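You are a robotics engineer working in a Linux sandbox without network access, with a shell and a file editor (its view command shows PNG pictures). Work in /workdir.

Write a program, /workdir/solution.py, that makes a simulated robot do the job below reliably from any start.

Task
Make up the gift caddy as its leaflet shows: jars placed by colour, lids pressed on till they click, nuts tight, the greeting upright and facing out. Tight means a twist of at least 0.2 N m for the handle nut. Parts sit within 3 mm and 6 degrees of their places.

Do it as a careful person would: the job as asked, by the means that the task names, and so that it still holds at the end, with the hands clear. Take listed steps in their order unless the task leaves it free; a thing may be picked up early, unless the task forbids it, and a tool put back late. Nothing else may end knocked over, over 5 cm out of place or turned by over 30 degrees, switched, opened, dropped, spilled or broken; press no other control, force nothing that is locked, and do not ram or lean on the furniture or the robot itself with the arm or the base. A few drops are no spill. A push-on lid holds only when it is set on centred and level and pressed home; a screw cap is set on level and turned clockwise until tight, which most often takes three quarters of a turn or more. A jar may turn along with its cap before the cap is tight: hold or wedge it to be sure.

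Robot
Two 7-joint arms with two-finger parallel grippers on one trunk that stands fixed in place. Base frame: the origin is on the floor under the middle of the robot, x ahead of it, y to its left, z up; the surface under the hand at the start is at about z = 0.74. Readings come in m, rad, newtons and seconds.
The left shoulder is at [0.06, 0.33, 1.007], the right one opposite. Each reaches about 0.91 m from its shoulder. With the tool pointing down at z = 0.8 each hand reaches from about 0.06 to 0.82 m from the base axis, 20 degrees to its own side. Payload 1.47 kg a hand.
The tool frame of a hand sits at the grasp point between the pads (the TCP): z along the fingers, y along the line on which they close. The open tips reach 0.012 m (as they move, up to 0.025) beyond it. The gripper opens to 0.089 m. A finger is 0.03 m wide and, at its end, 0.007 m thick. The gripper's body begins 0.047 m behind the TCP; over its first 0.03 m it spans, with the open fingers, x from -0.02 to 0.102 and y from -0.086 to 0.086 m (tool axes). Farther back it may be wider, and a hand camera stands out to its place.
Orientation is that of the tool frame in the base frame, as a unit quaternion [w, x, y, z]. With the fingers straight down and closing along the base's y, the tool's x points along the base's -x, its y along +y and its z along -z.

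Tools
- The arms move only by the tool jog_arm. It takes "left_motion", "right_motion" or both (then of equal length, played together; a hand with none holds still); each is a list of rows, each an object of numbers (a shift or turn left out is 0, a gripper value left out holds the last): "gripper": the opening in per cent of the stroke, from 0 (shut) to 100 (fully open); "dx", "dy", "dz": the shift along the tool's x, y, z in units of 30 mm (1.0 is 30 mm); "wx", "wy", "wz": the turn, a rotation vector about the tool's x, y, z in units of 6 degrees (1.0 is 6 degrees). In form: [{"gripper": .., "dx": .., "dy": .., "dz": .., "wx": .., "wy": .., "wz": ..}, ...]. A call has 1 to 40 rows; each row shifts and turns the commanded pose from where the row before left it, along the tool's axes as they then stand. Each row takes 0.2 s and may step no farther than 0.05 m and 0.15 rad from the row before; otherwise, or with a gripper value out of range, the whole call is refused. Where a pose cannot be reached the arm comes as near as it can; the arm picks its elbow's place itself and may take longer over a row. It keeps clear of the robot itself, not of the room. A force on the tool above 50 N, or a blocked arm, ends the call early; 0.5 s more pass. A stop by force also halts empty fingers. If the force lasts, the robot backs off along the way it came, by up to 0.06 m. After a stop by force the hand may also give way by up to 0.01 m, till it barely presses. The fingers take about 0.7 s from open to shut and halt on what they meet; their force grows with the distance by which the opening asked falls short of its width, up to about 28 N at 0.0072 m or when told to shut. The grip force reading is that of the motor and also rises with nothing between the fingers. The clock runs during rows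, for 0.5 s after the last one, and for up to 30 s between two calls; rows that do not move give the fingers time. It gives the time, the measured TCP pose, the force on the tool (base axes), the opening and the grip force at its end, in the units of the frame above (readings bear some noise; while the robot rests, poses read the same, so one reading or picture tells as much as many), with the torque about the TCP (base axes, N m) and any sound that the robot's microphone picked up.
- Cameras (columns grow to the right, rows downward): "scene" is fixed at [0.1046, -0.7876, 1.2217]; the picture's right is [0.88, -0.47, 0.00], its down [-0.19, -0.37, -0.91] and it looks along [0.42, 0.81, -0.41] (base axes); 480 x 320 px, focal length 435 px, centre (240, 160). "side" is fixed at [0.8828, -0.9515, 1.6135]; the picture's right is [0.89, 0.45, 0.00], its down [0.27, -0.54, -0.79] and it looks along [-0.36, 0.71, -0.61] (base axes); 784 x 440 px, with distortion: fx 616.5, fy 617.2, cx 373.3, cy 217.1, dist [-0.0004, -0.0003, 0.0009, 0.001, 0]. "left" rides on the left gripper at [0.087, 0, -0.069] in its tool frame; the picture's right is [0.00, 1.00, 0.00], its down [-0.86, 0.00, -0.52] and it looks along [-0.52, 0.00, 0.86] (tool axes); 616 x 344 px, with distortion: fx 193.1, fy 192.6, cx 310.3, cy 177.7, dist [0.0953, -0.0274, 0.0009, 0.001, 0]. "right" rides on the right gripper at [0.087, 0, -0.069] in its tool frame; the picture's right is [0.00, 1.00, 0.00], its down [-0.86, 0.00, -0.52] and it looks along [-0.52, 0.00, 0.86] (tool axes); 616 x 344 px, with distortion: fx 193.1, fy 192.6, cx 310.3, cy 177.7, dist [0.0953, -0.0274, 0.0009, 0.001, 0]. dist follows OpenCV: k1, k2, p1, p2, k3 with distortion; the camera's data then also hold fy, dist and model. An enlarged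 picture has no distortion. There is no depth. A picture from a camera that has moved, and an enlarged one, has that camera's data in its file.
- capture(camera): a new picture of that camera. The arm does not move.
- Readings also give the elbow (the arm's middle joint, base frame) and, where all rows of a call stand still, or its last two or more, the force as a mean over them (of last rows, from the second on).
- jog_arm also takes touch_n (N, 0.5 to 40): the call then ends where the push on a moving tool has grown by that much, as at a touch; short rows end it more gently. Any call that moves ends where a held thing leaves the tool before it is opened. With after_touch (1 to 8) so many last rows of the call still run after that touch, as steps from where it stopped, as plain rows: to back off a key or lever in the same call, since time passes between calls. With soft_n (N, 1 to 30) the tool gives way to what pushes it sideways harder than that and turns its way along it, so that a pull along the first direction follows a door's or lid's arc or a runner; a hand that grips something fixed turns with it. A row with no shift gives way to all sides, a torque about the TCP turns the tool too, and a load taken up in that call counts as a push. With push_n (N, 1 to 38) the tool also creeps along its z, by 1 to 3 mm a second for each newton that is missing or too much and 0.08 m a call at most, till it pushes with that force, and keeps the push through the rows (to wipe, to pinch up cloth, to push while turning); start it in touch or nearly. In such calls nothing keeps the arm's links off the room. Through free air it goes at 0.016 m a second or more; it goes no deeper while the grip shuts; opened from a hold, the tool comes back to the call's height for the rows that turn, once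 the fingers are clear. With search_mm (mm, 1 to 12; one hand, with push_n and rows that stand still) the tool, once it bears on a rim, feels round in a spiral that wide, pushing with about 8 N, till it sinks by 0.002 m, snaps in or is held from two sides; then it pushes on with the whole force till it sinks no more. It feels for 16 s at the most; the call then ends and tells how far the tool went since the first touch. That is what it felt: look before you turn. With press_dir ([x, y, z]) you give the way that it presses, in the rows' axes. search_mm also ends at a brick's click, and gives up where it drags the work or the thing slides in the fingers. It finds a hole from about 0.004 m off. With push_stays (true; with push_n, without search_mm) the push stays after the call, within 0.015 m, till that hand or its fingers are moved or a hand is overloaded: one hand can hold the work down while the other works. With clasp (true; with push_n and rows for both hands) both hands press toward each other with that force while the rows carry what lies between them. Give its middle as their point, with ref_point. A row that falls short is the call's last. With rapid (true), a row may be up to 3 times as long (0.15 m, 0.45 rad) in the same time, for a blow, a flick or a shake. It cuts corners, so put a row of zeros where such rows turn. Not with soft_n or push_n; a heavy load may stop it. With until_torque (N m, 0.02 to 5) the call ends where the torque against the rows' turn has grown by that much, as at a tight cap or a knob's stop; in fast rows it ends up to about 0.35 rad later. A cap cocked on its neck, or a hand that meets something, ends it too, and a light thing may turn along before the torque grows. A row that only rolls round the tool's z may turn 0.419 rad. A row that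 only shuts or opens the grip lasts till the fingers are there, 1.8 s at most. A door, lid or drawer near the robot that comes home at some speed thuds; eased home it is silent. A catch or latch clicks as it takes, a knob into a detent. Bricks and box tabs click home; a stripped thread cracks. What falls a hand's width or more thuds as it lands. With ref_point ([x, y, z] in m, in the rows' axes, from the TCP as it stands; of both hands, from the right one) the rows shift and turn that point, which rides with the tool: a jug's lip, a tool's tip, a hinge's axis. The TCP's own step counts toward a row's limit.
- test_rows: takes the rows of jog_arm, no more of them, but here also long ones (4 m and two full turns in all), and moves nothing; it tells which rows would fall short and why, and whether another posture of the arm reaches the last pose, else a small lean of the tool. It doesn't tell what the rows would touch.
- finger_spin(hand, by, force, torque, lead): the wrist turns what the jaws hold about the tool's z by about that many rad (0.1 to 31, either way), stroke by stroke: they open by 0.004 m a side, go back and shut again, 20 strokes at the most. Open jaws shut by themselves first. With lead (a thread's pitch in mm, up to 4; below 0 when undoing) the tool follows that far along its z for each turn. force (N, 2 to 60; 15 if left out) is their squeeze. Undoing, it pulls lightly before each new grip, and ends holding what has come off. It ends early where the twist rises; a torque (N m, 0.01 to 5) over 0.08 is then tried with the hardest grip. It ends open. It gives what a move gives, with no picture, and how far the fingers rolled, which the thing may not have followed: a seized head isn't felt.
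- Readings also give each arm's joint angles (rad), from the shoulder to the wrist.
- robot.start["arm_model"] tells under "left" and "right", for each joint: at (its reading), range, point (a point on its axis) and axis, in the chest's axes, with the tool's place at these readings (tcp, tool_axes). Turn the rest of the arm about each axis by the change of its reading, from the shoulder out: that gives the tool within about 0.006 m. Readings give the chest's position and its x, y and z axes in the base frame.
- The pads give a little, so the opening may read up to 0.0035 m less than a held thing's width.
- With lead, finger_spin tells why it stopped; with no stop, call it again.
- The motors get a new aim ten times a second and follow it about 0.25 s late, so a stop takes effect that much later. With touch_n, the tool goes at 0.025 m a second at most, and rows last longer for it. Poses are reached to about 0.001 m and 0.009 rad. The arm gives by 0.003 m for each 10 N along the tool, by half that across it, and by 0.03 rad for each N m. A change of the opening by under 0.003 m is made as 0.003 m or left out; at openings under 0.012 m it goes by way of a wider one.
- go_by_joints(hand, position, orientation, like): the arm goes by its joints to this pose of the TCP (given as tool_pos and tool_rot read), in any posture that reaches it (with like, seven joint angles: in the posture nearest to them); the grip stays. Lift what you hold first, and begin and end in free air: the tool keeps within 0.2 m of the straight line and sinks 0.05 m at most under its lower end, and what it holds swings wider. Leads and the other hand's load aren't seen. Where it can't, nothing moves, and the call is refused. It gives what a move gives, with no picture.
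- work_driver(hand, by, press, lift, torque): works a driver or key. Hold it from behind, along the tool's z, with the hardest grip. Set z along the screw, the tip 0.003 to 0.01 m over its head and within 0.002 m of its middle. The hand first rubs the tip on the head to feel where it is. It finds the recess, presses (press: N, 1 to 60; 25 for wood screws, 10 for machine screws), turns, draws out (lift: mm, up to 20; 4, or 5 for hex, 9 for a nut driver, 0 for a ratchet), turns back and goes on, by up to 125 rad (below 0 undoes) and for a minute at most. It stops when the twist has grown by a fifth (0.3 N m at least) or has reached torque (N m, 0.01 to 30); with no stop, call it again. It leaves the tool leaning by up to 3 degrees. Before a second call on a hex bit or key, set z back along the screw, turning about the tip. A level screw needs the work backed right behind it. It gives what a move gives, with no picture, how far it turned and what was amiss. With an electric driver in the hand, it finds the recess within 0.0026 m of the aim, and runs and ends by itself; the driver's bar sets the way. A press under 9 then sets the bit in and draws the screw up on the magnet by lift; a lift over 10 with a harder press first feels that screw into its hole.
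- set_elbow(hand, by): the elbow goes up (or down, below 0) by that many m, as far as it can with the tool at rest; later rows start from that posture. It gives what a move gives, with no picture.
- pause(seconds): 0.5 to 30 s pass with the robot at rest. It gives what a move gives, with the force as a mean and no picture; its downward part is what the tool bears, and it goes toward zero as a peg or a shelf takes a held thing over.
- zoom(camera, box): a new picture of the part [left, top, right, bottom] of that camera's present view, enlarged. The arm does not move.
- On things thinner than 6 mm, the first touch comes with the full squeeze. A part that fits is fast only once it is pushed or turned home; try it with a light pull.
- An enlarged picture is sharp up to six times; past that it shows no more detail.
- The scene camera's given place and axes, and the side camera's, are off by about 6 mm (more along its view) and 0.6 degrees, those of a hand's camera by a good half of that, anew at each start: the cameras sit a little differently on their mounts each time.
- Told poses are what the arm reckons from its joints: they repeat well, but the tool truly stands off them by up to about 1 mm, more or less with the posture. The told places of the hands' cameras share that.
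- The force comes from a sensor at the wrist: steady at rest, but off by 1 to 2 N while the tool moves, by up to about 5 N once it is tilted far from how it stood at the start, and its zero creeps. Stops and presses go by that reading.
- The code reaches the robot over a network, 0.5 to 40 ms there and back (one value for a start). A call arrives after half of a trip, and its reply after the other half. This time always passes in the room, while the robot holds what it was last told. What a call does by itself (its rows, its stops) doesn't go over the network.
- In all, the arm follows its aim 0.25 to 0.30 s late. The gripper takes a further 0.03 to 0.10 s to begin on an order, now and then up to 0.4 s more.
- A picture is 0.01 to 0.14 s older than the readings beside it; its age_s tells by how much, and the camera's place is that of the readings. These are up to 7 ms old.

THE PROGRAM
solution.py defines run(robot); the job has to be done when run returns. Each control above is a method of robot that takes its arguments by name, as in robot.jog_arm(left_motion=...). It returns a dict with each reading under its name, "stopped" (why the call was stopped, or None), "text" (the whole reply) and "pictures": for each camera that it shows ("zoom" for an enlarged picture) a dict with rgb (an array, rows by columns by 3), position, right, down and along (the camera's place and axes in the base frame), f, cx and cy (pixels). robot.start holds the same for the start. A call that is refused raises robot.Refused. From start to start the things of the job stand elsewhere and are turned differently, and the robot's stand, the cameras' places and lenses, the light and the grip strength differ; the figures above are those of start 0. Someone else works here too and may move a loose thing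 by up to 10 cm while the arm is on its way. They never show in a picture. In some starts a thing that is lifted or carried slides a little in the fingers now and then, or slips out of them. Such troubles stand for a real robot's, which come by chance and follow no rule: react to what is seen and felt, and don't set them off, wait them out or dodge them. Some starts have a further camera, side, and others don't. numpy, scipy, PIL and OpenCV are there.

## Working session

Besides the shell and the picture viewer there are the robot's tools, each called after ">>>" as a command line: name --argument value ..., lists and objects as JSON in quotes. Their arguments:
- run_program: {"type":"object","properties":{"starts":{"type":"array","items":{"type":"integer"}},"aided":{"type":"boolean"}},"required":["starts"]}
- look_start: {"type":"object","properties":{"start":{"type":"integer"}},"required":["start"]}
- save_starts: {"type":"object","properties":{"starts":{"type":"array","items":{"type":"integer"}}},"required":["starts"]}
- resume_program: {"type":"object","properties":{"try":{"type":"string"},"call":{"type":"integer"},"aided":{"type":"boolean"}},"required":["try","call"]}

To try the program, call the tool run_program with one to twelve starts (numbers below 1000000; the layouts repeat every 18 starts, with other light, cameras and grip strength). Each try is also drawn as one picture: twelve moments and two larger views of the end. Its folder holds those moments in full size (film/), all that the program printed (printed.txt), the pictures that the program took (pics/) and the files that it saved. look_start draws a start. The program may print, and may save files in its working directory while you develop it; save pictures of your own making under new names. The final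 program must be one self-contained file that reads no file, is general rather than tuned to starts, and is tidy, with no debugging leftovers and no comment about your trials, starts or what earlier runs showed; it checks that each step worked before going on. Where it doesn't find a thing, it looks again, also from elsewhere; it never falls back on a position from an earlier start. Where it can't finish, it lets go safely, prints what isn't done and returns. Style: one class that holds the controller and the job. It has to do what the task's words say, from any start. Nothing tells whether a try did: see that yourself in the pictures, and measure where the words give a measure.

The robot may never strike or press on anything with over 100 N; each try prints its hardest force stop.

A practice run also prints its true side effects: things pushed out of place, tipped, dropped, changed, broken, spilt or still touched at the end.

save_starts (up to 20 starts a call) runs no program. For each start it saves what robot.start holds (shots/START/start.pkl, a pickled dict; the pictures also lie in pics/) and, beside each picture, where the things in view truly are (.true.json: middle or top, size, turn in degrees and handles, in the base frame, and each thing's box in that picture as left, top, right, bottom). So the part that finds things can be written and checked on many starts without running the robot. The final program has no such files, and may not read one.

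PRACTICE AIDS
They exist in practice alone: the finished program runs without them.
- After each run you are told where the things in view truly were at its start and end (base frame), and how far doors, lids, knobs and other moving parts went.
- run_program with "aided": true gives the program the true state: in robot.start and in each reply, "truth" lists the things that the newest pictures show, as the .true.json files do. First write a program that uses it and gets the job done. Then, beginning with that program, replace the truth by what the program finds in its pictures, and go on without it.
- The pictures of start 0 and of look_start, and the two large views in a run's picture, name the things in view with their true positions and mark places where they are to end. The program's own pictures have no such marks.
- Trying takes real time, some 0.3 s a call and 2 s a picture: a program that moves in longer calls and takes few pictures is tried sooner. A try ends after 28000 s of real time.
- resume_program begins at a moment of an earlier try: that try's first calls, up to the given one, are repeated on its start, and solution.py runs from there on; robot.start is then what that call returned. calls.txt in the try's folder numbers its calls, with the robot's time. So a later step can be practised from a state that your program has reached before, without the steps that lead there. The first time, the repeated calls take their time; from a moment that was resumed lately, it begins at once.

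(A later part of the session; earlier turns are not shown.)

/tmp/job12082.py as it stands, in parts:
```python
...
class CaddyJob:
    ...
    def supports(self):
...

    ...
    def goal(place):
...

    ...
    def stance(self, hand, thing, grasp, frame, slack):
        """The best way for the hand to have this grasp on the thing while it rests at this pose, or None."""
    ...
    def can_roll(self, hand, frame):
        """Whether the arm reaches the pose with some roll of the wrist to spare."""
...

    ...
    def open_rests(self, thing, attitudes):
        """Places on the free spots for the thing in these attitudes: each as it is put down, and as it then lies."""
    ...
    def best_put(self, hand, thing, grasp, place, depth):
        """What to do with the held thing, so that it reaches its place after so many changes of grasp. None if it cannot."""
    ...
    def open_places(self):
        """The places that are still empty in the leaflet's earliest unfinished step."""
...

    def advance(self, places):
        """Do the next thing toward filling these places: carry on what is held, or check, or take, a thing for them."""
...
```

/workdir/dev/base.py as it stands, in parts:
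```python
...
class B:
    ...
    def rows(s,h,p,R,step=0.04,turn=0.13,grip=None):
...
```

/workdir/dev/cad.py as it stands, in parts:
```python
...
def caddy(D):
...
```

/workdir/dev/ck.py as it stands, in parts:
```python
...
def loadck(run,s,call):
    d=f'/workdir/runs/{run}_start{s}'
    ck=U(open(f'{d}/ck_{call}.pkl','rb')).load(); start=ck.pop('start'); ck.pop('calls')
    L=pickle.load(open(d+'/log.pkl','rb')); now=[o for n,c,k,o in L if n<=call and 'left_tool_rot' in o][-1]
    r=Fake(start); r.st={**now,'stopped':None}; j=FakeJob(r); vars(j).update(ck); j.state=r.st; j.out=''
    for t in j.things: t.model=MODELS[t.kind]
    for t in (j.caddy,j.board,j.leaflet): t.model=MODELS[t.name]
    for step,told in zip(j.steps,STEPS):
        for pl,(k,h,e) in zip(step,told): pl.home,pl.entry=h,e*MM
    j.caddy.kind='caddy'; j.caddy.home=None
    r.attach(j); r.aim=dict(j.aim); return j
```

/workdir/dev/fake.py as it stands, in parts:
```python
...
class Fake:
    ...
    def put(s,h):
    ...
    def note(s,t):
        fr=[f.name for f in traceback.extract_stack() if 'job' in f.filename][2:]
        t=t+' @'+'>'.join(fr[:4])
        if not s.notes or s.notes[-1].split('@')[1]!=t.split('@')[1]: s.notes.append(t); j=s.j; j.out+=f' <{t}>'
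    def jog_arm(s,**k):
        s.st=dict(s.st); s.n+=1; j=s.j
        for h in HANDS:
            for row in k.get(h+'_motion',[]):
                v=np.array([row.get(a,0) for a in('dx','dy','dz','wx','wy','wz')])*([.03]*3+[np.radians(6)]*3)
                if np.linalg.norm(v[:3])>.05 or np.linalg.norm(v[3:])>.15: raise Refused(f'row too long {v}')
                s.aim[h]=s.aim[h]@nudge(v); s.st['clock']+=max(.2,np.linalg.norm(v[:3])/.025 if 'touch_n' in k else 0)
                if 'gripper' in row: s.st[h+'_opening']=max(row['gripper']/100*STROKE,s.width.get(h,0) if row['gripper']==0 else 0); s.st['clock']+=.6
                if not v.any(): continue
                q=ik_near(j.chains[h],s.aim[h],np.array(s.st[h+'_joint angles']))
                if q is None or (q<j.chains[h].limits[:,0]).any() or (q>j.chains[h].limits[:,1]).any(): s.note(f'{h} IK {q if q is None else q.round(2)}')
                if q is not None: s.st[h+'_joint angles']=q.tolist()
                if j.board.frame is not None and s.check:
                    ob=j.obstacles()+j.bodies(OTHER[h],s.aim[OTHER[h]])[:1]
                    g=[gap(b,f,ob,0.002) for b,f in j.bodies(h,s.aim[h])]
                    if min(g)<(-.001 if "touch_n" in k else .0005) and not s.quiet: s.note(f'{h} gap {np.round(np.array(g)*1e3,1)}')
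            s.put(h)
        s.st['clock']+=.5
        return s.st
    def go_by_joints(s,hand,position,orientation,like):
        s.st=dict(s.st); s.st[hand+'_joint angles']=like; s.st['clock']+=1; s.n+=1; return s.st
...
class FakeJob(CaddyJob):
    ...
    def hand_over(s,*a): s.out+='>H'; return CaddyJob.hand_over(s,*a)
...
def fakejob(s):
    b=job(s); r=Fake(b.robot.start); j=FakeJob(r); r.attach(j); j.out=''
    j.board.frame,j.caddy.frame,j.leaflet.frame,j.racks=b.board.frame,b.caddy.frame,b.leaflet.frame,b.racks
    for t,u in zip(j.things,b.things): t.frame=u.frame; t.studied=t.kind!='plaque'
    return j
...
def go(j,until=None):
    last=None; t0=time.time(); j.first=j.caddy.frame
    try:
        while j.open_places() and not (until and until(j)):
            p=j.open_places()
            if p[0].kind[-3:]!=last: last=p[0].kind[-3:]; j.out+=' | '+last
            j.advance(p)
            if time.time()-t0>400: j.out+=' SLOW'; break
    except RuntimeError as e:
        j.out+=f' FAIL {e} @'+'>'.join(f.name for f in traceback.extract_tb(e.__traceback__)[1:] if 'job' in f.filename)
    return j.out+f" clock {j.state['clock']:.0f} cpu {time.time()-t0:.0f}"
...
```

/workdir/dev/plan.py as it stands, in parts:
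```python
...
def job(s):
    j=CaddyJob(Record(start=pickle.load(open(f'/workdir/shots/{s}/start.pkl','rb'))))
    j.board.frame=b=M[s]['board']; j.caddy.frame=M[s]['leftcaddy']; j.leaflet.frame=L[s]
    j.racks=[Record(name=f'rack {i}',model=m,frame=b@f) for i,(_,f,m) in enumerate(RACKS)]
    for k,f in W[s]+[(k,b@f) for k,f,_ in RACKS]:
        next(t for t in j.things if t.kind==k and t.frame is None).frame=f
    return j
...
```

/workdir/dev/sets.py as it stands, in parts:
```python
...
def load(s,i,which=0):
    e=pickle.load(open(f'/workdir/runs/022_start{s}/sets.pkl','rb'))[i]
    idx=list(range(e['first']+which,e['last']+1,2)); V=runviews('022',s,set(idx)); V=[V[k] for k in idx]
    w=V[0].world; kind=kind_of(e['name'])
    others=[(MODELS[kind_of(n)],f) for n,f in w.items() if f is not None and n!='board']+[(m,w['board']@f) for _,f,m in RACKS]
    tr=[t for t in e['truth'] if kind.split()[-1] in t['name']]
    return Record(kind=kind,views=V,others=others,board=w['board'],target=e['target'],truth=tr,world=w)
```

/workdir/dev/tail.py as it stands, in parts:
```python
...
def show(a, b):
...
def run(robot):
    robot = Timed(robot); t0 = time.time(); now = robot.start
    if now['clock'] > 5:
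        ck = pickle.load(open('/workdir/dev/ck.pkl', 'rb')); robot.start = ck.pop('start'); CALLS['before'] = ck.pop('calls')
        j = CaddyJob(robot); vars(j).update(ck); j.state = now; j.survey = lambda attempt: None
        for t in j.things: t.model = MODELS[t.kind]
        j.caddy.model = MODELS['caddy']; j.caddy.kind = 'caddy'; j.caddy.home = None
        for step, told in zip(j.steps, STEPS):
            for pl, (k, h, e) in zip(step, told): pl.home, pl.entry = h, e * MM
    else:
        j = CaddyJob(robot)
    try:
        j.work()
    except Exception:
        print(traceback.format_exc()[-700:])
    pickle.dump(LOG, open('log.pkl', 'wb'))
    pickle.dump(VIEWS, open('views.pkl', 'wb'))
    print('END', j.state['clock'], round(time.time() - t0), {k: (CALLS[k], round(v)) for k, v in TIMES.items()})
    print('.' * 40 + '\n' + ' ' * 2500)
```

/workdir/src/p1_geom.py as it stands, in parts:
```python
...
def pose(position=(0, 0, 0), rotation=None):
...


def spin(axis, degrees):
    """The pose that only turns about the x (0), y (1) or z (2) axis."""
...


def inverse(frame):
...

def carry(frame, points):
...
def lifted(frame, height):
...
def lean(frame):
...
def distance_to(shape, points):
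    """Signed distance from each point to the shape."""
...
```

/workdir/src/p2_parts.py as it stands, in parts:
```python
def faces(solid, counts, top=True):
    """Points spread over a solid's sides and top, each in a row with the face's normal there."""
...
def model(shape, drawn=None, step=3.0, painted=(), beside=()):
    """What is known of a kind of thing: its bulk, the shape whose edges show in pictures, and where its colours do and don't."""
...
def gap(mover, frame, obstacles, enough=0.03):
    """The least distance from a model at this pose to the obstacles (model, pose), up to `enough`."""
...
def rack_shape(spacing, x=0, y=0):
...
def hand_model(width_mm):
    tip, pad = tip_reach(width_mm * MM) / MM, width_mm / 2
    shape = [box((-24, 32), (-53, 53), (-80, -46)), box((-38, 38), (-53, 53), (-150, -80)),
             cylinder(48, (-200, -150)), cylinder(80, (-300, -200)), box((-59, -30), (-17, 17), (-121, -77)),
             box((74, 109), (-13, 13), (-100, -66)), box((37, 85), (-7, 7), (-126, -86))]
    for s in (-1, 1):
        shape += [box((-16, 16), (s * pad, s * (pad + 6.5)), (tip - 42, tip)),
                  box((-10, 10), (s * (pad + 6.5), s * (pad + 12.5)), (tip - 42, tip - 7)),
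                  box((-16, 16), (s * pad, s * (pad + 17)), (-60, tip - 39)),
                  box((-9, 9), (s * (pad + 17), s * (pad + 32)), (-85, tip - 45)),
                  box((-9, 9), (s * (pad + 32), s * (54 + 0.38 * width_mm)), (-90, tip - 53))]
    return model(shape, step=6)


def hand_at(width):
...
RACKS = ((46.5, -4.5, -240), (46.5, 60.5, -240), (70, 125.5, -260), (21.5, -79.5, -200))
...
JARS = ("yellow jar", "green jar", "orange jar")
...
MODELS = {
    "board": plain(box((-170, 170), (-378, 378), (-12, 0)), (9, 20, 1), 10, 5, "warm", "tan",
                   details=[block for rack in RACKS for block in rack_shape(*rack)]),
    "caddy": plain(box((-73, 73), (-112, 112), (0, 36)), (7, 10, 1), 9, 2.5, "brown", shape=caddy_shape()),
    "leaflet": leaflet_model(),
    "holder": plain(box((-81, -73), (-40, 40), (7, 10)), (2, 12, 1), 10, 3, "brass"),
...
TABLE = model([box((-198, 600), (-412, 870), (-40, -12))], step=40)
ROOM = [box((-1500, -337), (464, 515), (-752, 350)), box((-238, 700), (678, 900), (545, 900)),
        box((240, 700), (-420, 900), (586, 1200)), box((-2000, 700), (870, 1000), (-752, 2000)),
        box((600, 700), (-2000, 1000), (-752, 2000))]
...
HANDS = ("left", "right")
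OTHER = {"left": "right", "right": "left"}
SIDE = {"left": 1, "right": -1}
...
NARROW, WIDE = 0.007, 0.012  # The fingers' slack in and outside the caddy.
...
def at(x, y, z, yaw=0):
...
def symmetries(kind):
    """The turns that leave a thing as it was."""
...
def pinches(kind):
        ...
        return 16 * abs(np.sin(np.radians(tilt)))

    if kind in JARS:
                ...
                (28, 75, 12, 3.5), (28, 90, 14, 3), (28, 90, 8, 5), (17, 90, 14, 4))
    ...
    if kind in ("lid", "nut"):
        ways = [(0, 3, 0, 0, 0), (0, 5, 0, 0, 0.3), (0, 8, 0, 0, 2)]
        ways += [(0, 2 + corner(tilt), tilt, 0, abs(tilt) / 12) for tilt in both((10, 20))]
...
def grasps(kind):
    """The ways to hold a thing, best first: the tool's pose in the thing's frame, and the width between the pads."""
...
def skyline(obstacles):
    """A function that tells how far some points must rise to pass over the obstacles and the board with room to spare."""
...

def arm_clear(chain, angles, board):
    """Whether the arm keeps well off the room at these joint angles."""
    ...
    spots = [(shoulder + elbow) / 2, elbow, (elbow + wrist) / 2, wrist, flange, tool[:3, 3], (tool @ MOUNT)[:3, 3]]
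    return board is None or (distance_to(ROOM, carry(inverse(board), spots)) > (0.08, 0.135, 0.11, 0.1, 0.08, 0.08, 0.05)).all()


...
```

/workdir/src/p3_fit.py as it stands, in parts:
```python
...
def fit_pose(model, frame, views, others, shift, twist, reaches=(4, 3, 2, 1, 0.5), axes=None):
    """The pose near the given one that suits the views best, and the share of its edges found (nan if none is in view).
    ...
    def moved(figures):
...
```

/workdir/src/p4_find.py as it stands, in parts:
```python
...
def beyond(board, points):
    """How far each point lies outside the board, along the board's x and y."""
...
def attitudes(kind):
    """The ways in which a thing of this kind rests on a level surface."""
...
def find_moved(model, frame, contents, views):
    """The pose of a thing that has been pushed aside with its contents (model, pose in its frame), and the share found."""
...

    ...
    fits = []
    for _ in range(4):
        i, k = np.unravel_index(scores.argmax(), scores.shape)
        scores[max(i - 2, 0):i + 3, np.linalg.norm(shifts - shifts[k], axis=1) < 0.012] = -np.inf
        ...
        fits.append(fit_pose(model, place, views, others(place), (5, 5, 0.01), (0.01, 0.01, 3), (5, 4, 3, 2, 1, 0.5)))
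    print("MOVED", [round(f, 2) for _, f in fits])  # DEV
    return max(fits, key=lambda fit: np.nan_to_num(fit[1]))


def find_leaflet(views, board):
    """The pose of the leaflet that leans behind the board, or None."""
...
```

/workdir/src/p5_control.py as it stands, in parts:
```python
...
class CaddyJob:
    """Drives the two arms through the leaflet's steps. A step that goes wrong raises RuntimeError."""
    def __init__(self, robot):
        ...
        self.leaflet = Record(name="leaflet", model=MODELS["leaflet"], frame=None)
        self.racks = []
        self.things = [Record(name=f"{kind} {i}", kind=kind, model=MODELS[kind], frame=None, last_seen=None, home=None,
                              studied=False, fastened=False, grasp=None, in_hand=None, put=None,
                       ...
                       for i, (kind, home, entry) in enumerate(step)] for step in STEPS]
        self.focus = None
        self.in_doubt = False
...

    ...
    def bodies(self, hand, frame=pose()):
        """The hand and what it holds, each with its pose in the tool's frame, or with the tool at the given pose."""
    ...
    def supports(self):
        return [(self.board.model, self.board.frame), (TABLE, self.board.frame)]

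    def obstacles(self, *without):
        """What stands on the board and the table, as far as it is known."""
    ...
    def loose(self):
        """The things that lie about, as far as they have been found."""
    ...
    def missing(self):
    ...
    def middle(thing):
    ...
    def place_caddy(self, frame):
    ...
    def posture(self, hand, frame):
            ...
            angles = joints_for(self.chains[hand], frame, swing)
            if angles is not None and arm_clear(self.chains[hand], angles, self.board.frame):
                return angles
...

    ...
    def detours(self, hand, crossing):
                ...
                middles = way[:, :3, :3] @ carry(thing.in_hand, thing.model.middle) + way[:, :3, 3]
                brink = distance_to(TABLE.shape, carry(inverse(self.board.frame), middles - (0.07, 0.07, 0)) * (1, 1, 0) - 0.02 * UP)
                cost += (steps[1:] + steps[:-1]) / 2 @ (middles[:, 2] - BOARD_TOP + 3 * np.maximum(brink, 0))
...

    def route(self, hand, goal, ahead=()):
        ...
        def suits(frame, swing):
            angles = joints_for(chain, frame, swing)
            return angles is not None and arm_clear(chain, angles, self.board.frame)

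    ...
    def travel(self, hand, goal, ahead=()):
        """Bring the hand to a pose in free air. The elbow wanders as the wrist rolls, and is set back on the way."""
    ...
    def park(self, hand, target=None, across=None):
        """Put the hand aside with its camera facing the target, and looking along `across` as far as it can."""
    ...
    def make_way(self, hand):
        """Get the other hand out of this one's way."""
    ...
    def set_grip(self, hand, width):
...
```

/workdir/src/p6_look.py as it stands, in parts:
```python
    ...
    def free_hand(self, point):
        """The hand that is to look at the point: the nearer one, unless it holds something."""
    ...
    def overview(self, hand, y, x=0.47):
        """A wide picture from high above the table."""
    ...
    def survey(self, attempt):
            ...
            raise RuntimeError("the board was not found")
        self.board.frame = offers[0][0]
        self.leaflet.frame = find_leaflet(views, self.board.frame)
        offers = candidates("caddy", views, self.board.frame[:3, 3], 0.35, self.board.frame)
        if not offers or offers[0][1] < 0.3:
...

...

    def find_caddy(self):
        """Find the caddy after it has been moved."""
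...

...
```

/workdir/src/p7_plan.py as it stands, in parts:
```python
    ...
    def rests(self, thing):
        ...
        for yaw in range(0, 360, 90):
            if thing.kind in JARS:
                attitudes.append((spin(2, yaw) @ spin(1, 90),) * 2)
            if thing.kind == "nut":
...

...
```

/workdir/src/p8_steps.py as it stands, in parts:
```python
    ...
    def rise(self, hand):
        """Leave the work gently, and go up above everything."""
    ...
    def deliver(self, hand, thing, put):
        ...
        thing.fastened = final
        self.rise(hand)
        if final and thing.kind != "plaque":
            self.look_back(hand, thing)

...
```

```bash
cd /workdir; python3 - <<'E'
def sub(f,a,b,n=1):
    s=open(f).read(); assert s.count(a)==n,(f,a,s.count(a)); open(f,'w').write(s.replace(a,b))
sub('src/p5_control.py','arm_clear(self.chains[hand], angles, self.board.frame)','arm_clear(self.chains[hand], angles, self.room)')
sub('src/p5_control.py','arm_clear(chain, angles, self.board.frame)','arm_clear(chain, angles, self.room)')
sub('src/p5_control.py','(TABLE, self.board.frame)]','(TABLE, self.room)]')
sub('src/p5_control.py','carry(inverse(self.board.frame), middles - (0.07','carry(inverse(self.room), middles - (0.07')
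sub('src/p5_control.py','''        self.racks = []
''','''        self.room = None
        self.racks = []
''')
sub('src/p2_parts.py','def arm_clear(chain, angles, board):','def arm_clear(chain, angles, room):')
sub('src/p2_parts.py','return board is None or (distance_to(ROOM, carry(inverse(board), spots))','return room is None or (distance_to(ROOM, carry(inverse(room), spots))')
sub('src/p6_look.py','        self.board.frame = offers[0][0]\n','        self.board.frame = self.room = offers[0][0]\n')
sub('src/p6_look.py','''        self.leaflet.frame = find_leaflet(views, self.board.frame)
        self.racks = [''','''        self.room, self.leaflet.frame = self.board.frame, find_leaflet(views, self.board.frame)
        self.racks = [''')
sub('src/p6_look.py','''    def find_caddy(self):''','''    def check_board(self):
        """See whether the board has been moved. If so, all that stands on it has gone along and is measured anew."""
        board, hand = self.board, self.free_hand(self.focus)
        views = [self.overview(hand, self.room[1, 3] + SIDE[hand] * y) for y in (0.2, -0.05)]
        _, unmoved = fit_pose(board.model, board.frame, views, [], (3, 3, 0.01), (0.01, 0.01, 0.5), (3, 2, 1, 0.5))
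        frame, found = find_moved(board.model, board.frame, [], views)
        print("BOARD", round(unmoved, 2), round(found, 2), show(frame, board.frame))  # DEV
        if found > max(unmoved + 0.1, 0.55):
            for thing in self.loose():
                thing.studied = False
            carried = [thing for thing in self.loose() if beyond(board.frame, self.middle(thing)).max() < 0]
            for thing in (self.caddy, *self.racks, *carried):
                thing.frame = frame @ inverse(board.frame) @ thing.frame
            board.frame = frame
            self.place_caddy(self.caddy.frame)
            self.find_caddy()

    def find_caddy(self):''')
sub('src/p8_steps.py','''            self.rise(hand)
        if not self.missing():''','''            self.rise(hand)
        self.check_board()
        if not self.missing():''')
sub('src/p4_find.py','''    for _ in range(4):
        i, k = np.unravel_index''','''    for _ in range(8):
        i, k = np.unravel_index''')
sub('src/p4_find.py','''    print("MOVED", [round(f, 2) for _, f in fits])  # DEV''','''    print("MOVED", np.round([f for _, f in fits], 2))  # DEV''')
sub('dev/plan.py',"""[Record(name=f'rack {i}',model=m,frame=b@f) for i,(_,f,m) in enumerate(RACKS)]""","""[Record(name=f'rack {x}',model=model(rack_shape(sp)),frame=b@at(x,y,0)) for sp,x,y in RACKS]; j.room=b""")
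sub('dev/plan.py',"[(k,b@f) for k,f,_ in RACKS]","[(k,b@at(x,y,0)) for k,(_,x,y) in zip(('short divider','short divider','long divider','plaque'),RACKS)]")
sub('dev/sets.py',"[(m,w['board']@f) for _,f,m in RACKS]","[(model(rack_shape(sp)),w['board']@at(x,y,0)) for sp,x,y in RACKS]")
sub('dev/fake.py',"j.out=''\n    j.board","j.out=''; j.room=b.room\n    j.board")
sub('dev/ck.py',"    j.caddy.kind=","    if j.room is None: j.room=j.board.frame\n    j.caddy.kind=")
sub('dev/tail.py',"        j.caddy.model = MODELS['caddy'];","        j.room = j.board.frame if j.room is None else j.room; j.board.model = MODELS['board']\n        j.caddy.model = MODELS['caddy'];")
E
grep -n 'board.frame' src/*.py | cut -c1-150 | head -50
```

```text
src/p5_control.py:84:        return [(self.board.model, self.board.frame), (TABLE, self.room)]
src/p5_control.py:302:        board = np.array([0.55, 0.0]) if self.board.frame is None else self.board.frame[:2, 3]
src/p5_control.py:325:        middle = 0.0 if self.board.frame is None else self.board.frame[1, 3]
src/p6_look.py:44:                        or SIDE[hand] * (frame - self.board.frame)[1, 3] < -0.17:
src/p6_look.py:115:        self.board.frame = self.room = offers[0][0]
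src/p6_look.py:116:        self.leaflet.frame = find_leaflet(views, self.board.frame)
src/p6_look.py:117:        offers = candidates("caddy", views, self.board.frame[:3, 3], 0.35, self.board.frame)
src/p6_look.py:122:        self.board.frame, _ = fit_pose(self.board.model, self.board.frame, views, self.obstacles(),
src/p6_look.py:124:        self.room, self.leaflet.frame = self.board.frame, find_leaflet(views, self.board.frame)
src/p6_look.py:125:        self.racks = [Record(name=f"rack {x}", model=model(rack_shape(spacing)), frame=self.board.frame @ at(x, y, 0))
src/p6_look.py:135:                    views += self.look_round(hand, carry(self.board.frame, (0.02, y, 0.015)), 0.2, 0.36, shares, pitch)
src/p6_look.py:139:            for kind, frame in found + find_parts(views, wanted, carry(self.board.frame, (0, 0.08, 0)), 0.52, others, self.board.fr
src/p6_look.py:143:                    and abs(beyond(self.board.frame, frame[:3, 3]).max()) > 0.025
src/p6_look.py:159:            frames = guesses(thing.kind, views, spot, 0.16, others, self.board.frame) + [thing.last_seen] * (thing in doubted)
src/p6_look.py:173:                self.review(carry(self.board.frame, (x, y, 0)))
src/p6_look.py:181:        _, unmoved = fit_pose(board.model, board.frame, views, [], (3, 3, 0.01), (0.01, 0.01, 0.5), (3, 2, 1, 0.5))
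src/p6_look.py:182:        frame, found = find_moved(board.model, board.frame, [], views)
src/p6_look.py:183:        print("BOARD", round(unmoved, 2), round(found, 2), show(frame, board.frame))  # DEV
src/p6_look.py:187:            carried = [thing for thing in self.loose() if beyond(board.frame, self.middle(thing)).max() < 0]
src/p6_look.py:189:                thing.frame = frame @ inverse(board.frame) @ thing.frame
src/p6_look.py:190:            board.frame = frame
src/p7_plan.py:23:            beyond_middle = max(-SIDE[hand] * (point[1] - self.board.frame[1, 3]) for point in (wrist, tool[:3, 3]))
src/p7_plan.py:60:        points = carry(self.board.frame, spots)
src/p7_plan.py:63:        level = np.abs(beyond(self.board.frame, points).max(1)) > thing.model.half[0] + 0.015
src/p7_plan.py:69:                chosen.append(spots[i] + UP * (support(self.board.frame, points[i]) - BOARD_TOP))
src/p7_plan.py:78:            outside = beyond(self.board.frame, carry(self.board.frame @ home, model.corners)).max(1)
src/p7_plan.py:79:            if gap(model, self.board.frame @ home, others) > 0.015 and outside.min() * outside.max() > 0:
src/p7_plan.py:118:        spots = carry(self.board.frame, [(x, y, 0) for x in (-0.1, -0.03, 0.04) for y in np.arange(-0.25, 0.26, 0.05)])
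src/p7_plan.py:213:            if far_stud(goal) < FULL_STRETCH - 0.01 and beyond(self.board.frame, carry(goal, self.caddy.model.corners)).max() < 0.0
```

```bash
cd /workdir; sed -i 's/        self.focus = None/        self.focus = np.array([0.55, 0.0, BOARD_TOP])/' src/p5_control.py
cat > dev/tumble.py <<'E'


# ---- dev: a short job in which lids, nuts, bar and plaque are upended or dropped on purpose
_init, _deliver = CaddyJob.__init__, CaddyJob.deliver
def init(j, robot):
    _init(j, robot)
    j.steps = [step[:n] for step, n in zip(j.steps, (0, 0, 1, 1, 1, 2, 1))]
    j.tricks = {'lid': ['upend', 'drop'], 'bar': ['drop'], 'nut': ['upend', None, 'drop'], 'plaque': ['drop']}
    j.rng = np.random.default_rng(int(abs(robot.start['pictures']['left']['f']) * 1000))
def upend(j, hand, thing):
    j.plans = {}; j.make_way(hand)
    rests = j.open_rests(thing, [(spin(2, yaw) @ spin(1, 142), spin(1, 180)) for yaw in range(0, 360, 90)])
    for second in grasps(thing.kind):
        if 80 < lean(inverse(second.frame)) < 95:
            meeting = j.meeting(hand, thing, thing.grasp, second)
            puts = meeting and [Record(**vars(s), place=r) for r in rests[:24] for s in [j.stance(OTHER[hand], thing, second, j.goal(r), NARROW)] if s]
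            if puts:
                j.hand_over(hand, thing, meeting)
                if j.held[OTHER[hand]]:
                    for _ in range(3):
                        if j.held[OTHER[hand]]: _deliver(j, OTHER[hand], thing, min(puts, key=lambda p: p.cost))
                return
    print('NO UPEND')
def drop(j, hand, thing, put):
    rng = j.rng; j.make_way(hand); mid = carry(j.tool(hand) @ thing.in_hand, thing.model.middle)
    share = rng.choice([rng.uniform(0.15, 0.6), rng.uniform(0.7, 1.0)], p=[.65, .35])
    xy = mid + share * (j.goal(put.place)[:3, 3] - mid) + np.r_[rng.uniform(.0, .03), rng.uniform(-.02, .02), 0]
    tool = pose((xy - mid) * (1, 1, 0) + mid) @ spin(2, rng.uniform(-30, 30)) @ spin(0, rng.uniform(-12, 12)) @ spin(1, rng.uniform(-12, 12)) @ pose(-mid) @ j.aim[hand]
    points = np.vstack([carry(f, b.hull) for b, f in j.bodies(hand, tool)])
    j.travel(hand, lifted(tool, skyline(j.obstacles())(points) + rng.uniform(0.0, 0.02)))
    j.set_grip(hand, thing.grasp.width + 0.02)
    j.set_grip(hand, 0)
def deliver(j, hand, thing, put):
    trick = j.tricks.get(thing.kind) and put.place in j.open_places() and j.tricks[thing.kind].pop(0)
    if trick:
        print('TRICK', trick, thing.name)
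        return upend(j, hand, thing) if trick == 'upend' else drop(j, hand, thing, put)
    return _deliver(j, hand, thing, put)
CaddyJob.__init__, CaddyJob.deliver = init, deliver
E
cat > dev/t.py <<'E'
from fake import *
import builtins
for s in range(18):
    j=fakejob(s); out=''
    for h in HANDS: j.park(h)
    for h in HANDS:
        for y in (0.2,-0.05):
            try: j.overview(h,j.room[1,3]+SIDE[h]*y)
            except RuntimeError as e: out+=f' {h}{y} {e}'
    builtins.print(s,out,j.out,end=';')
import off
src=open('/workdir/dev/tumble.py').read(); exec(src,vars(off))
for s in (0,17):
    j=fakejob(s); j.tricks={'lid':['upend'],'nut':['upend']}
    for h in HANDS: j.park(h)
    builtins.print(s,go(j))
E
python3 dev/t.py
```

```text
0  ;1  ;2  ;3  ;4  ;5  ;6  ;7  ;8  ;9  ;10  ;11  ;12  ;13  ;14  ;15  ;16  ;17  ;0  | jar l | lid l | bar r | nut r r10>rest S4 r | que S4+1 r S4+1 clock 359 cpu 8
17  | jar l | lid l>H r45 S4 l | bar l28 | nut l <left gap [-1.4] @move>jog>call> DRAW[-26.2   9.8   0.   -0.    0.   20. ] r r26>rest S4 l | que S4+1 l S4+1 clock 414 cpu 8
```

```bash
cd /workdir; python3 - <<'E'
def sub(f,a,b,n=1):
    s=open(f).read(); assert s.count(a)==n,(f,a,s.count(a)); open(f,'w').write(s.replace(a,b))
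sub('dev/tumble.py',"    for second in grasps(thing.kind):\n        if 80 < lean(inverse(second.frame)) < 95:","    for r in rests: r.home = lifted(r.home, 0.009)\n    for second in grasps(thing.kind):\n        if 60 < lean(inverse(second.frame)) < 95:")
sub('dev/tumble.py',"        print('TRICK', trick, thing.name)\n","        print('TRICK', trick, thing.name)\n        for t in j.things:\n            if t.kind == 'lid' == thing.kind and t is not thing: t.spare = True\n")
sub('dev/tumble.py',"CaddyJob.__init__, CaddyJob.deliver = init, deliver","""_choose = CaddyJob.choose
def choose(j, places):
    loose = j.loose; j.loose = lambda: [t for t in loose() if not hasattr(t, 'spare')]
    try: return _choose(j, places)
    finally: del j.loose
CaddyJob.__init__, CaddyJob.deliver, CaddyJob.choose = init, deliver, choose""")
E
cat > dev/t.py <<'E'
from fake import *
import builtins, off
src=open('/workdir/dev/tumble.py').read(); exec(src,vars(off))
for s in map(int,sys.argv[1:]):
    j=fakejob(s); j.tricks={'lid':['upend'],'nut':['upend']}
    for h in HANDS: j.park(h)
    builtins.print(s,go(j),flush=True)
E
python3 dev/t.py 0 17 4 & python3 dev/t.py 1 2 9; wait
```

```text
1  | jar l | lid l | bar l | nut r>rest S4 l r>rest S4 l | que S4+1 l S4+1 clock 398 cpu 10
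0  | jar l | lid l>H r58 S4 r>H l90 <left gap [-2.2  2. ] @insert>travel>move>jog> | bar r | nut r r10>rest S4 r | que S4+1 r S4+1 clock 484 cpu 12
2  | jar l | lid l>H r45 S4 r>H <left gap [-1.1] @creep>jog>call> l90 <left gap [-5.1  2. ] @insert>travel>move>jog> | bar r | nut r FAIL the nut cannot be taken @advance clock 261 cpu 7
17  | jar l | lid l>H r45 S4 l>H r90 | bar l28 | nut l <left gap [-1.4] @move>jog>call> DRAW[-26.2   9.8   0.   -0.    0.   20. ] r r26>rest S4 l | que S4+1 l S4+1 clock 459 cpu 10
9  | jar l | lid r>H l45 S4 l>H <left gap [-7.4  2. ] @travel>move>jog>call> r90 <left gap [-33.] @move>jog>call> <left gap [-11.1] @park>travel>move>jog> | bar r | nut r r35 | que S4+1 r S4+1 clock 419 cpu 9
4  | jar l | lid r>H l45 S4 l>H r90 | bar r29 | nut r r | que S4+1 r S4+1 clock 416 cpu 9
```

```bash
cd /workdir; python3 - <<'E'
def sub(f,a,b,n=1):
    s=open(f).read(); assert s.count(a)==n,(f,a,s.count(a)); open(f,'w').write(s.replace(a,b))
sub('dev/fake.py',"s.note(f'{h} gap {np.round(np.array(g)*1e3,1)}')","s.note(f'{h} gap {np.round(np.array(g)*1e3,1)} {s.culprit(h,ob)}')")
sub('dev/fake.py',"    def go_by_joints(","""    def culprit(s,h,ob):
        m,f=min(ob,key=lambda o:min(gap(b,fr,[o]) for b,fr in s.j.bodies(h,s.aim[h])))
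        return [k for k,v in MODELS.items() if v is m] or ('hand' if len(m.shape)>12 else 'rack'),(s.aim[h][:3,3]*1e3).round(),round(180-lean(s.aim[h]))
    def go_by_joints(""")
sub('dev/fake.py',"            j.advance(p)\n","""            try: j.advance(p)
            except RuntimeError as e:
                if 'cannot be taken' not in str(e) or j.margin<.0002: raise
                j.out+=' MARGIN'
""")
sub('dev/fake.py',"'>'.join(fr[:4])","'>'.join(fr[:5])")
E
python3 dev/t.py 0 9 & python3 dev/t.py 2; wait
```

```text
2  | jar l | lid l>H r45 S4 r>H <left gap [-1.1] (['caddy'], array([465.,  28., 952.]), 90) @creep>jog>call> l90 <left gap [-5.1  2. ] (['caddy'], array([464., -13., 947.]), 88) @insert>travel>move>jog>call> | bar r | nut r MARGIN MARGIN FAIL the nut cannot be taken @advance clock 261 cpu 8
0  | jar l | lid l>H r58 S4 r>H l90 <left gap [-2.2  2. ] (['caddy'], array([390., -80., 882.]), 83) @insert>travel>move>jog>call> | bar r | nut r r10>rest S4 r | que S4+1 r S4+1 clock 484 cpu 12
9  | jar l | lid r>H l45 S4 l>H <left gap [-7.4  2. ] (['caddy'], array([559., -49., 949.]), 87) @travel>move>jog>call> r90 <left gap [-33.] (['caddy'], array([534., -53., 929.]), 90) @move>jog>call> <left gap [-11.1] (['caddy'], array([534.,  -3., 934.]), 90) @park>travel>move>jog>call> | bar r | nut r r35 | que S4+1 r S4+1 clock 419 cpu 9
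```

```bash
cd /workdir; python3 - <<'E'
def sub(f,a,b,n=1):
    s=open(f).read(); assert s.count(a)==n,(f,a,s.count(a)); open(f,'w').write(s.replace(a,b))
sub('src/p2_parts.py','''    return model(shape, step=6)
''','''    hand = model(shape, step=6)
    skin = [faces(solid, np.ceil(solid.half * (np.pi if solid.round else 1, 1, 1) / 0.01).astype(int)) for solid in shape[:4]]
    hand.hull = np.vstack([hand.hull, *(rows[:, :3] for rows in skin)])
    return hand
''')
E
python3 dev/t.py 0 9 & cat > dev/t2.py <<'E'
from fake import *
import builtins
print=builtins.print
j=fakejob(2)
for h in HANDS: j.park(h)
nut=[t for t in j.things if t.kind=='nut' and lean(t.frame)>10][0]
print(len(hand_at(.03).hull),j.middle(nut),lean(nut.frame),carry(inverse(j.board.frame),j.middle(nut)),nut.frame[:3,2], gap(nut.model,nut.frame,j.supports()))
for g in grasps('nut'):
    out=[]
    for t in symmetries('nut'):
        tool=nut.frame@t@g.frame
        if tool[2,2]<-.5:
            f=hand_at(g.width+NARROW); out.append((round(gap(f,tool,j.supports())*1e3,1),round(180-lean(tool)),j.can_roll('right',tool)))
    if out: print(round(lean(inverse(g.frame))),g.cost,sorted(out)[-2:],bool(j.stance('right',nut,g,nut.frame,NARROW)))
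E
python3 dev/t2.py | sed 's/np.float64//g; s/np.True_/T/g'; wait
```

```text
0  | jar l | lid l>H r58 S4 r>H l90 | bar r | nut r r10>rest S4 r | que S4+1 r S4+1 clock 484 cpu 12
9  | jar l | lid r>H l45 S4 l>H r90 | bar r | nut r r35 | que S4+1 r S4+1 clock 416 cpu 10Traceback (most recent call last):
  File "/workdir/dev/t2.py", line 6, in <module>
    nut=[t for t in j.things if t.kind=='nut' and lean(t.frame)>10][0]
        ~~~~~~~~~~~~~~~~~~~~~~~~~~~~~~~~~~~~~~~~~~~~~~~~~~~~~~~~~~~^^^
IndexError: list index out of range
```

```bash
cd /workdir; cat > dev/t2.py <<'E'
from ck import *
import builtins
print=builtins.print
j=loadck('034',7,842); j.margin=.002
thing,pick=j.choose(j.open_places())
def d(g): return round(lean(inverse(g.frame)),1),g.cost,(carry(inverse(g.frame),thing.model.middle)*1e3).round(1)
print(pick.hand,d(pick.grasp),pick.total,d(pick.put.second))
for g in grasps('nut'):
    print(d(g),[ (round(lean(inverse(s.frame)))) for s in grasps('nut') if j.meeting('left',thing,g,s)] if lean(inverse(g.frame))<60 else '', [bool(j.best_put(h,thing,g,j.open_places()[0],1)) for h in HANDS])
E
python3 dev/t2.py | sed 's/np.float64//g; s/np.True_/T/g'
```

```text
left ((0.0), 2, array([ 0. , -0. , 25.8])) 9.239053410448832 ((130.0), 4, array([10.8, -0. , 23.1]))
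((180.0), 0, array([-0. ,  0. , 20.8]))  [True, True]
((0.0), 0, array([-0. , -0. , 20.8])) [] [False, False]
((180.0), 0.3, array([-0. ,  0. , 22.8]))  [True, True]
((0.0), 0.3, array([-0. , -0. , 22.8])) [145, 145] [False, False]
((170.0), 0.8333333333333334, array([-0.4, -0. , 22.6]))  [True, True]
((10.0), 0.8333333333333334, array([-0.4,  0. , 22.6])) [] [False, False]
((170.0), 0.8333333333333334, array([ 0.4,  0. , 22.6]))  [True, True]
((10.0), 0.8333333333333334, array([ 0.4,  0. , 22.6])) [] [False, False]
((160.0), 1.6666666666666667, array([ 0.2,  0. , 25.2]))  [True, True]
((20.0), 1.6666666666666667, array([ 0.2,  0. , 25.2])) [] [False, False]
((160.0), 1.6666666666666667, array([-0.2, -0. , 25.2]))  [True, True]
((20.0), 1.6666666666666667, array([-0.2,  0. , 25.2])) [] [False, False]
((180.0), 2, array([ 0. ,  0. , 25.8]))  [True, True]
((0.0), 2, array([ 0. , -0. , 25.8])) [130, 145, 145, 130] [False, False]
((90.0), 3.0, array([-0. ,  0. , 15.8]))  [False, False]
((90.0), 3.0, array([-0. , -0. , 15.8]))  [False, False]
((90.0), 3.0, array([ 0. , -0. , 15.8]))  [False, False]
((90.0), 3.0, array([ 0. ,  0. , 15.8]))  [False, False]
((115.0), 3.8333333333333335, array([-0. , -0. , 15.8]))  [False, False]
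((65.0), 3.8333333333333335, array([-0. , -0. , 15.8]))  [False, False]
((115.0), 3.8333333333333335, array([ 0. , -0. , 15.8]))  [False, False]
((65.0), 3.8333333333333335, array([ 0. , -0. , 15.8]))  [False, False]
((130.0), 4, array([10.8, -0. , 23.1]))  [True, True]
((50.0), 4, array([10.8, -0. , 23.1])) [180, 130, 145, 145, 130] [True, True]
((145.0), 4, array([11. , -0. , 22.2]))  [True, True]
((35.0), 4, array([11. , -0. , 22.2])) [180, 180, 130, 145, 145, 130] [True, True]
((145.0), 4, array([-11. ,   0. ,  22.2]))  [True, True]
((35.0), 4, array([-11. ,   0. ,  22.2])) [180, 180, 130, 145, 145, 130] [True, True]
((130.0), 4, array([-10.8,   0. ,  23.1]))  [True, True]
((50.0), 4, array([-10.8,   0. ,  23.1])) [180, 130, 145, 145, 130] [True, True]
```

```bash
cd /workdir; python3 - <<'E'
def sub(f,a,b,n=1):
    s=open(f).read(); assert s.count(a)==n,(f,a,s.count(a)); open(f,'w').write(s.replace(a,b))
sub('src/p2_parts.py','(0, 5, 0, 0, 0.3), (0, 8, 0, 0, 2)]','(0, 5, 0, 0, 0.3), (0, 8 if kind == "lid" else 6, 0, 0, 2)]')
sub('src/p7_plan.py','''            if thing.kind in JARS:
                attitudes.append((spin(2, yaw) @ spin(1, 90),) * 2)''','''            if thing.kind in (*JARS, "nut"):
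                attitudes.append((spin(2, yaw) @ spin(1, 90),) * 2)''')
E
cat > dev/t2.py <<'E'
from ck import *
import builtins
print=builtins.print
j=loadck('034',7,842); j.margin=.002
def d(g): return round(lean(inverse(g.frame))),round(g.cost,1)
nut=[t for t in j.loose() if t.kind=='nut'][0]; f0=nut.frame
for x,y in ((.489,-.146),(.45,-.05),(.42,0.3),(.55,.35),(.40,.1),(.62,-.05),(.38,-.25),(.6,.5)):
    nut.frame=f0.copy(); nut.frame[:2,3]=x,y; j.plans={}; t=time.time()
    if gap(nut.model,nut.frame,j.obstacles(nut))<.003: continue
    thing,pick=j.choose(j.open_places()); put=pick.put
    print(x,y,pick.hand,d(pick.grasp),round(pick.total,1),put and (('H',d(put.second)) if put.place is None else ('rest',round(lean(put.place.home)))),round(time.time()-t))
    for g in grasps('nut'):
        if 30<lean(inverse(g.frame))<55: print('    ',d(g),[bool(j.stance(h,nut,g,nut.frame,NARROW)) for h in HANDS],end='')
    print()
E
python3 dev/t2.py | sed 's/np.float64//g; s/np.True_/T/g'
```

```text
0.45 -0.05 right (35, 4) 7.0 ('H', (180, 0.3)) 3
     (50, 4) [True, True]     (35, 4) [True, True]     (35, 4) [True, True]     (50, 4) [True, True]
0.42 0.3 left (35, 4) 6.9 ('H', (180, 0.3)) 1
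     (50, 4) [True, False]     (35, 4) [True, False]     (35, 4) [True, False]     (50, 4) [False, False]
0.55 0.35 left (35, 4) 6.9 ('H', (180, 0.3)) 1
     (50, 4) [True, False]     (35, 4) [True, False]     (35, 4) [True, False]     (50, 4) [True, False]
0.4 0.1 left (35, 4) 6.9 ('H', (180, 0.3)) 2
     (50, 4) [True, True]     (35, 4) [True, True]     (35, 4) [True, True]     (50, 4) [False, True]
0.38 -0.25 right (35, 4) 6.9 ('H', (180, 0.3)) 1
     (50, 4) [False, True]     (35, 4) [False, True]     (35, 4) [False, True]     (50, 4) [False, False]
0.6 0.5 left (35, 4) 6.9 ('H', (180, 0.3)) 1
     (50, 4) [True, False]     (35, 4) [True, False]     (35, 4) [True, False]     (50, 4) [True, False]
```

```bash
cd /workdir; python3 - <<'E'
s=open('dev/tumble.py').read()
a=s.index('def upend'); b=s.index('def drop')
s=s[:a]+s[b:]
s=s.replace("{'lid': ['upend', 'drop'], 'bar': ['drop'], 'nut': ['upend', None, 'drop'], 'plaque': ['drop']}","{'lid': [None, 'drop'], 'bar': ['drop'], 'nut': [None, 'drop'], 'plaque': ['drop']}; j.flips = None; j.chosen = {}")
s=s.replace("(0, 0, 1, 1, 1, 2, 1)","(0, 0, 2, 2, 1, 2, 1)")
a=s.index('def deliver')
s=s[:a]+'''def deliver(j, hand, thing, put):
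    if put.place in j.flips:
        j.open_places = lambda: []
        try: _deliver(j, hand, thing, put)
        finally: del j.open_places
        if not j.held[hand]: j.steps[j.flips.index(put.place)] = []; j.chosen[thing.kind] = thing; print('UPENDED', thing.name)
        return
    trick = j.tricks.get(thing.kind) and put.place in j.open_places() and j.tricks[thing.kind].pop(0)
    if trick:
        print('TRICK', trick, thing.name); j.chosen[thing.kind] = thing
        return drop(j, hand, thing, put)
    return _deliver(j, hand, thing, put)
_choose, _advance = CaddyJob.choose, CaddyJob.advance
def choose(j, places):
    loose = j.loose; mine = j.chosen.get(places[0].kind)
    if mine in loose(): j.loose = lambda: [mine]
    try: return _choose(j, places)
    finally: vars(j).pop('loose', None)
def advance(j, places):
    if j.flips is None:
        j.flips = []
        for i, kind in enumerate(('lid', 'nut')):
            thing = [t for t in j.things if t.kind == kind][0]
            rests = j.open_rests(thing, [(spin(1, 180),) * 2])
            rest = [r for r in rests if all(np.linalg.norm((r.home - f.home)[:2, 3]) > 0.08 for f in j.flips)][0]
            j.flips.append(Record(**vars(rest), kind=kind, thing=None, name='flip')); j.steps[i] = j.flips[-1:]
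        return
    if places[0] in j.flips and places[0].kind == 'lid':
        cells = j.steps[2]; j.steps[2] = []
        try: return _advance(j, places)
        finally: j.steps[2] = cells
    return _advance(j, places)
CaddyJob.__init__, CaddyJob.deliver, CaddyJob.choose, CaddyJob.advance = init, deliver, choose, advance
'''
open('dev/tumble.py','w').write(s)
E
cat > dev/t.py <<'E'
from fake import *
import builtins, off
src=open('/workdir/dev/tumble.py').read(); exec(src,vars(off))
for s in map(int,sys.argv[1:]):
    j=fakejob(s); j.tricks={}
    for h in HANDS: j.park(h)
    builtins.print(s,go(j),flush=True)
E
python3 dev/t.py 0 17 4 5 6 8 & python3 dev/t.py 1 9 10 11 12 15; wait
```

```text
Traceback (most recent call last):
  File "/workdir/dev/t.py", line 7, in <module>
    builtins.print(s,go(j),flush=True)
                     ~~^^^
  File "/workdir/dev/fake.py", line 90, in go
    try: j.advance(p)
         ~~~~~~~~~^^^
  File "<string>", line 46, in advance
ValueError: The truth value of an array with more than one element is ambiguous. Use a.any() or a.all()
Traceback (most recent call last):
  File "/workdir/dev/t.py", line 7, in <module>
    builtins.print(s,go(j),flush=True)
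                     ~~^^^
  File "/workdir/dev/fake.py", line 90, in go
    try: j.advance(p)
         ~~~~~~~~~^^^
  File "<string>", line 46, in advance
ValueError: The truth value of an array with more than one element is ambiguous. Use a.any() or a.all()
```

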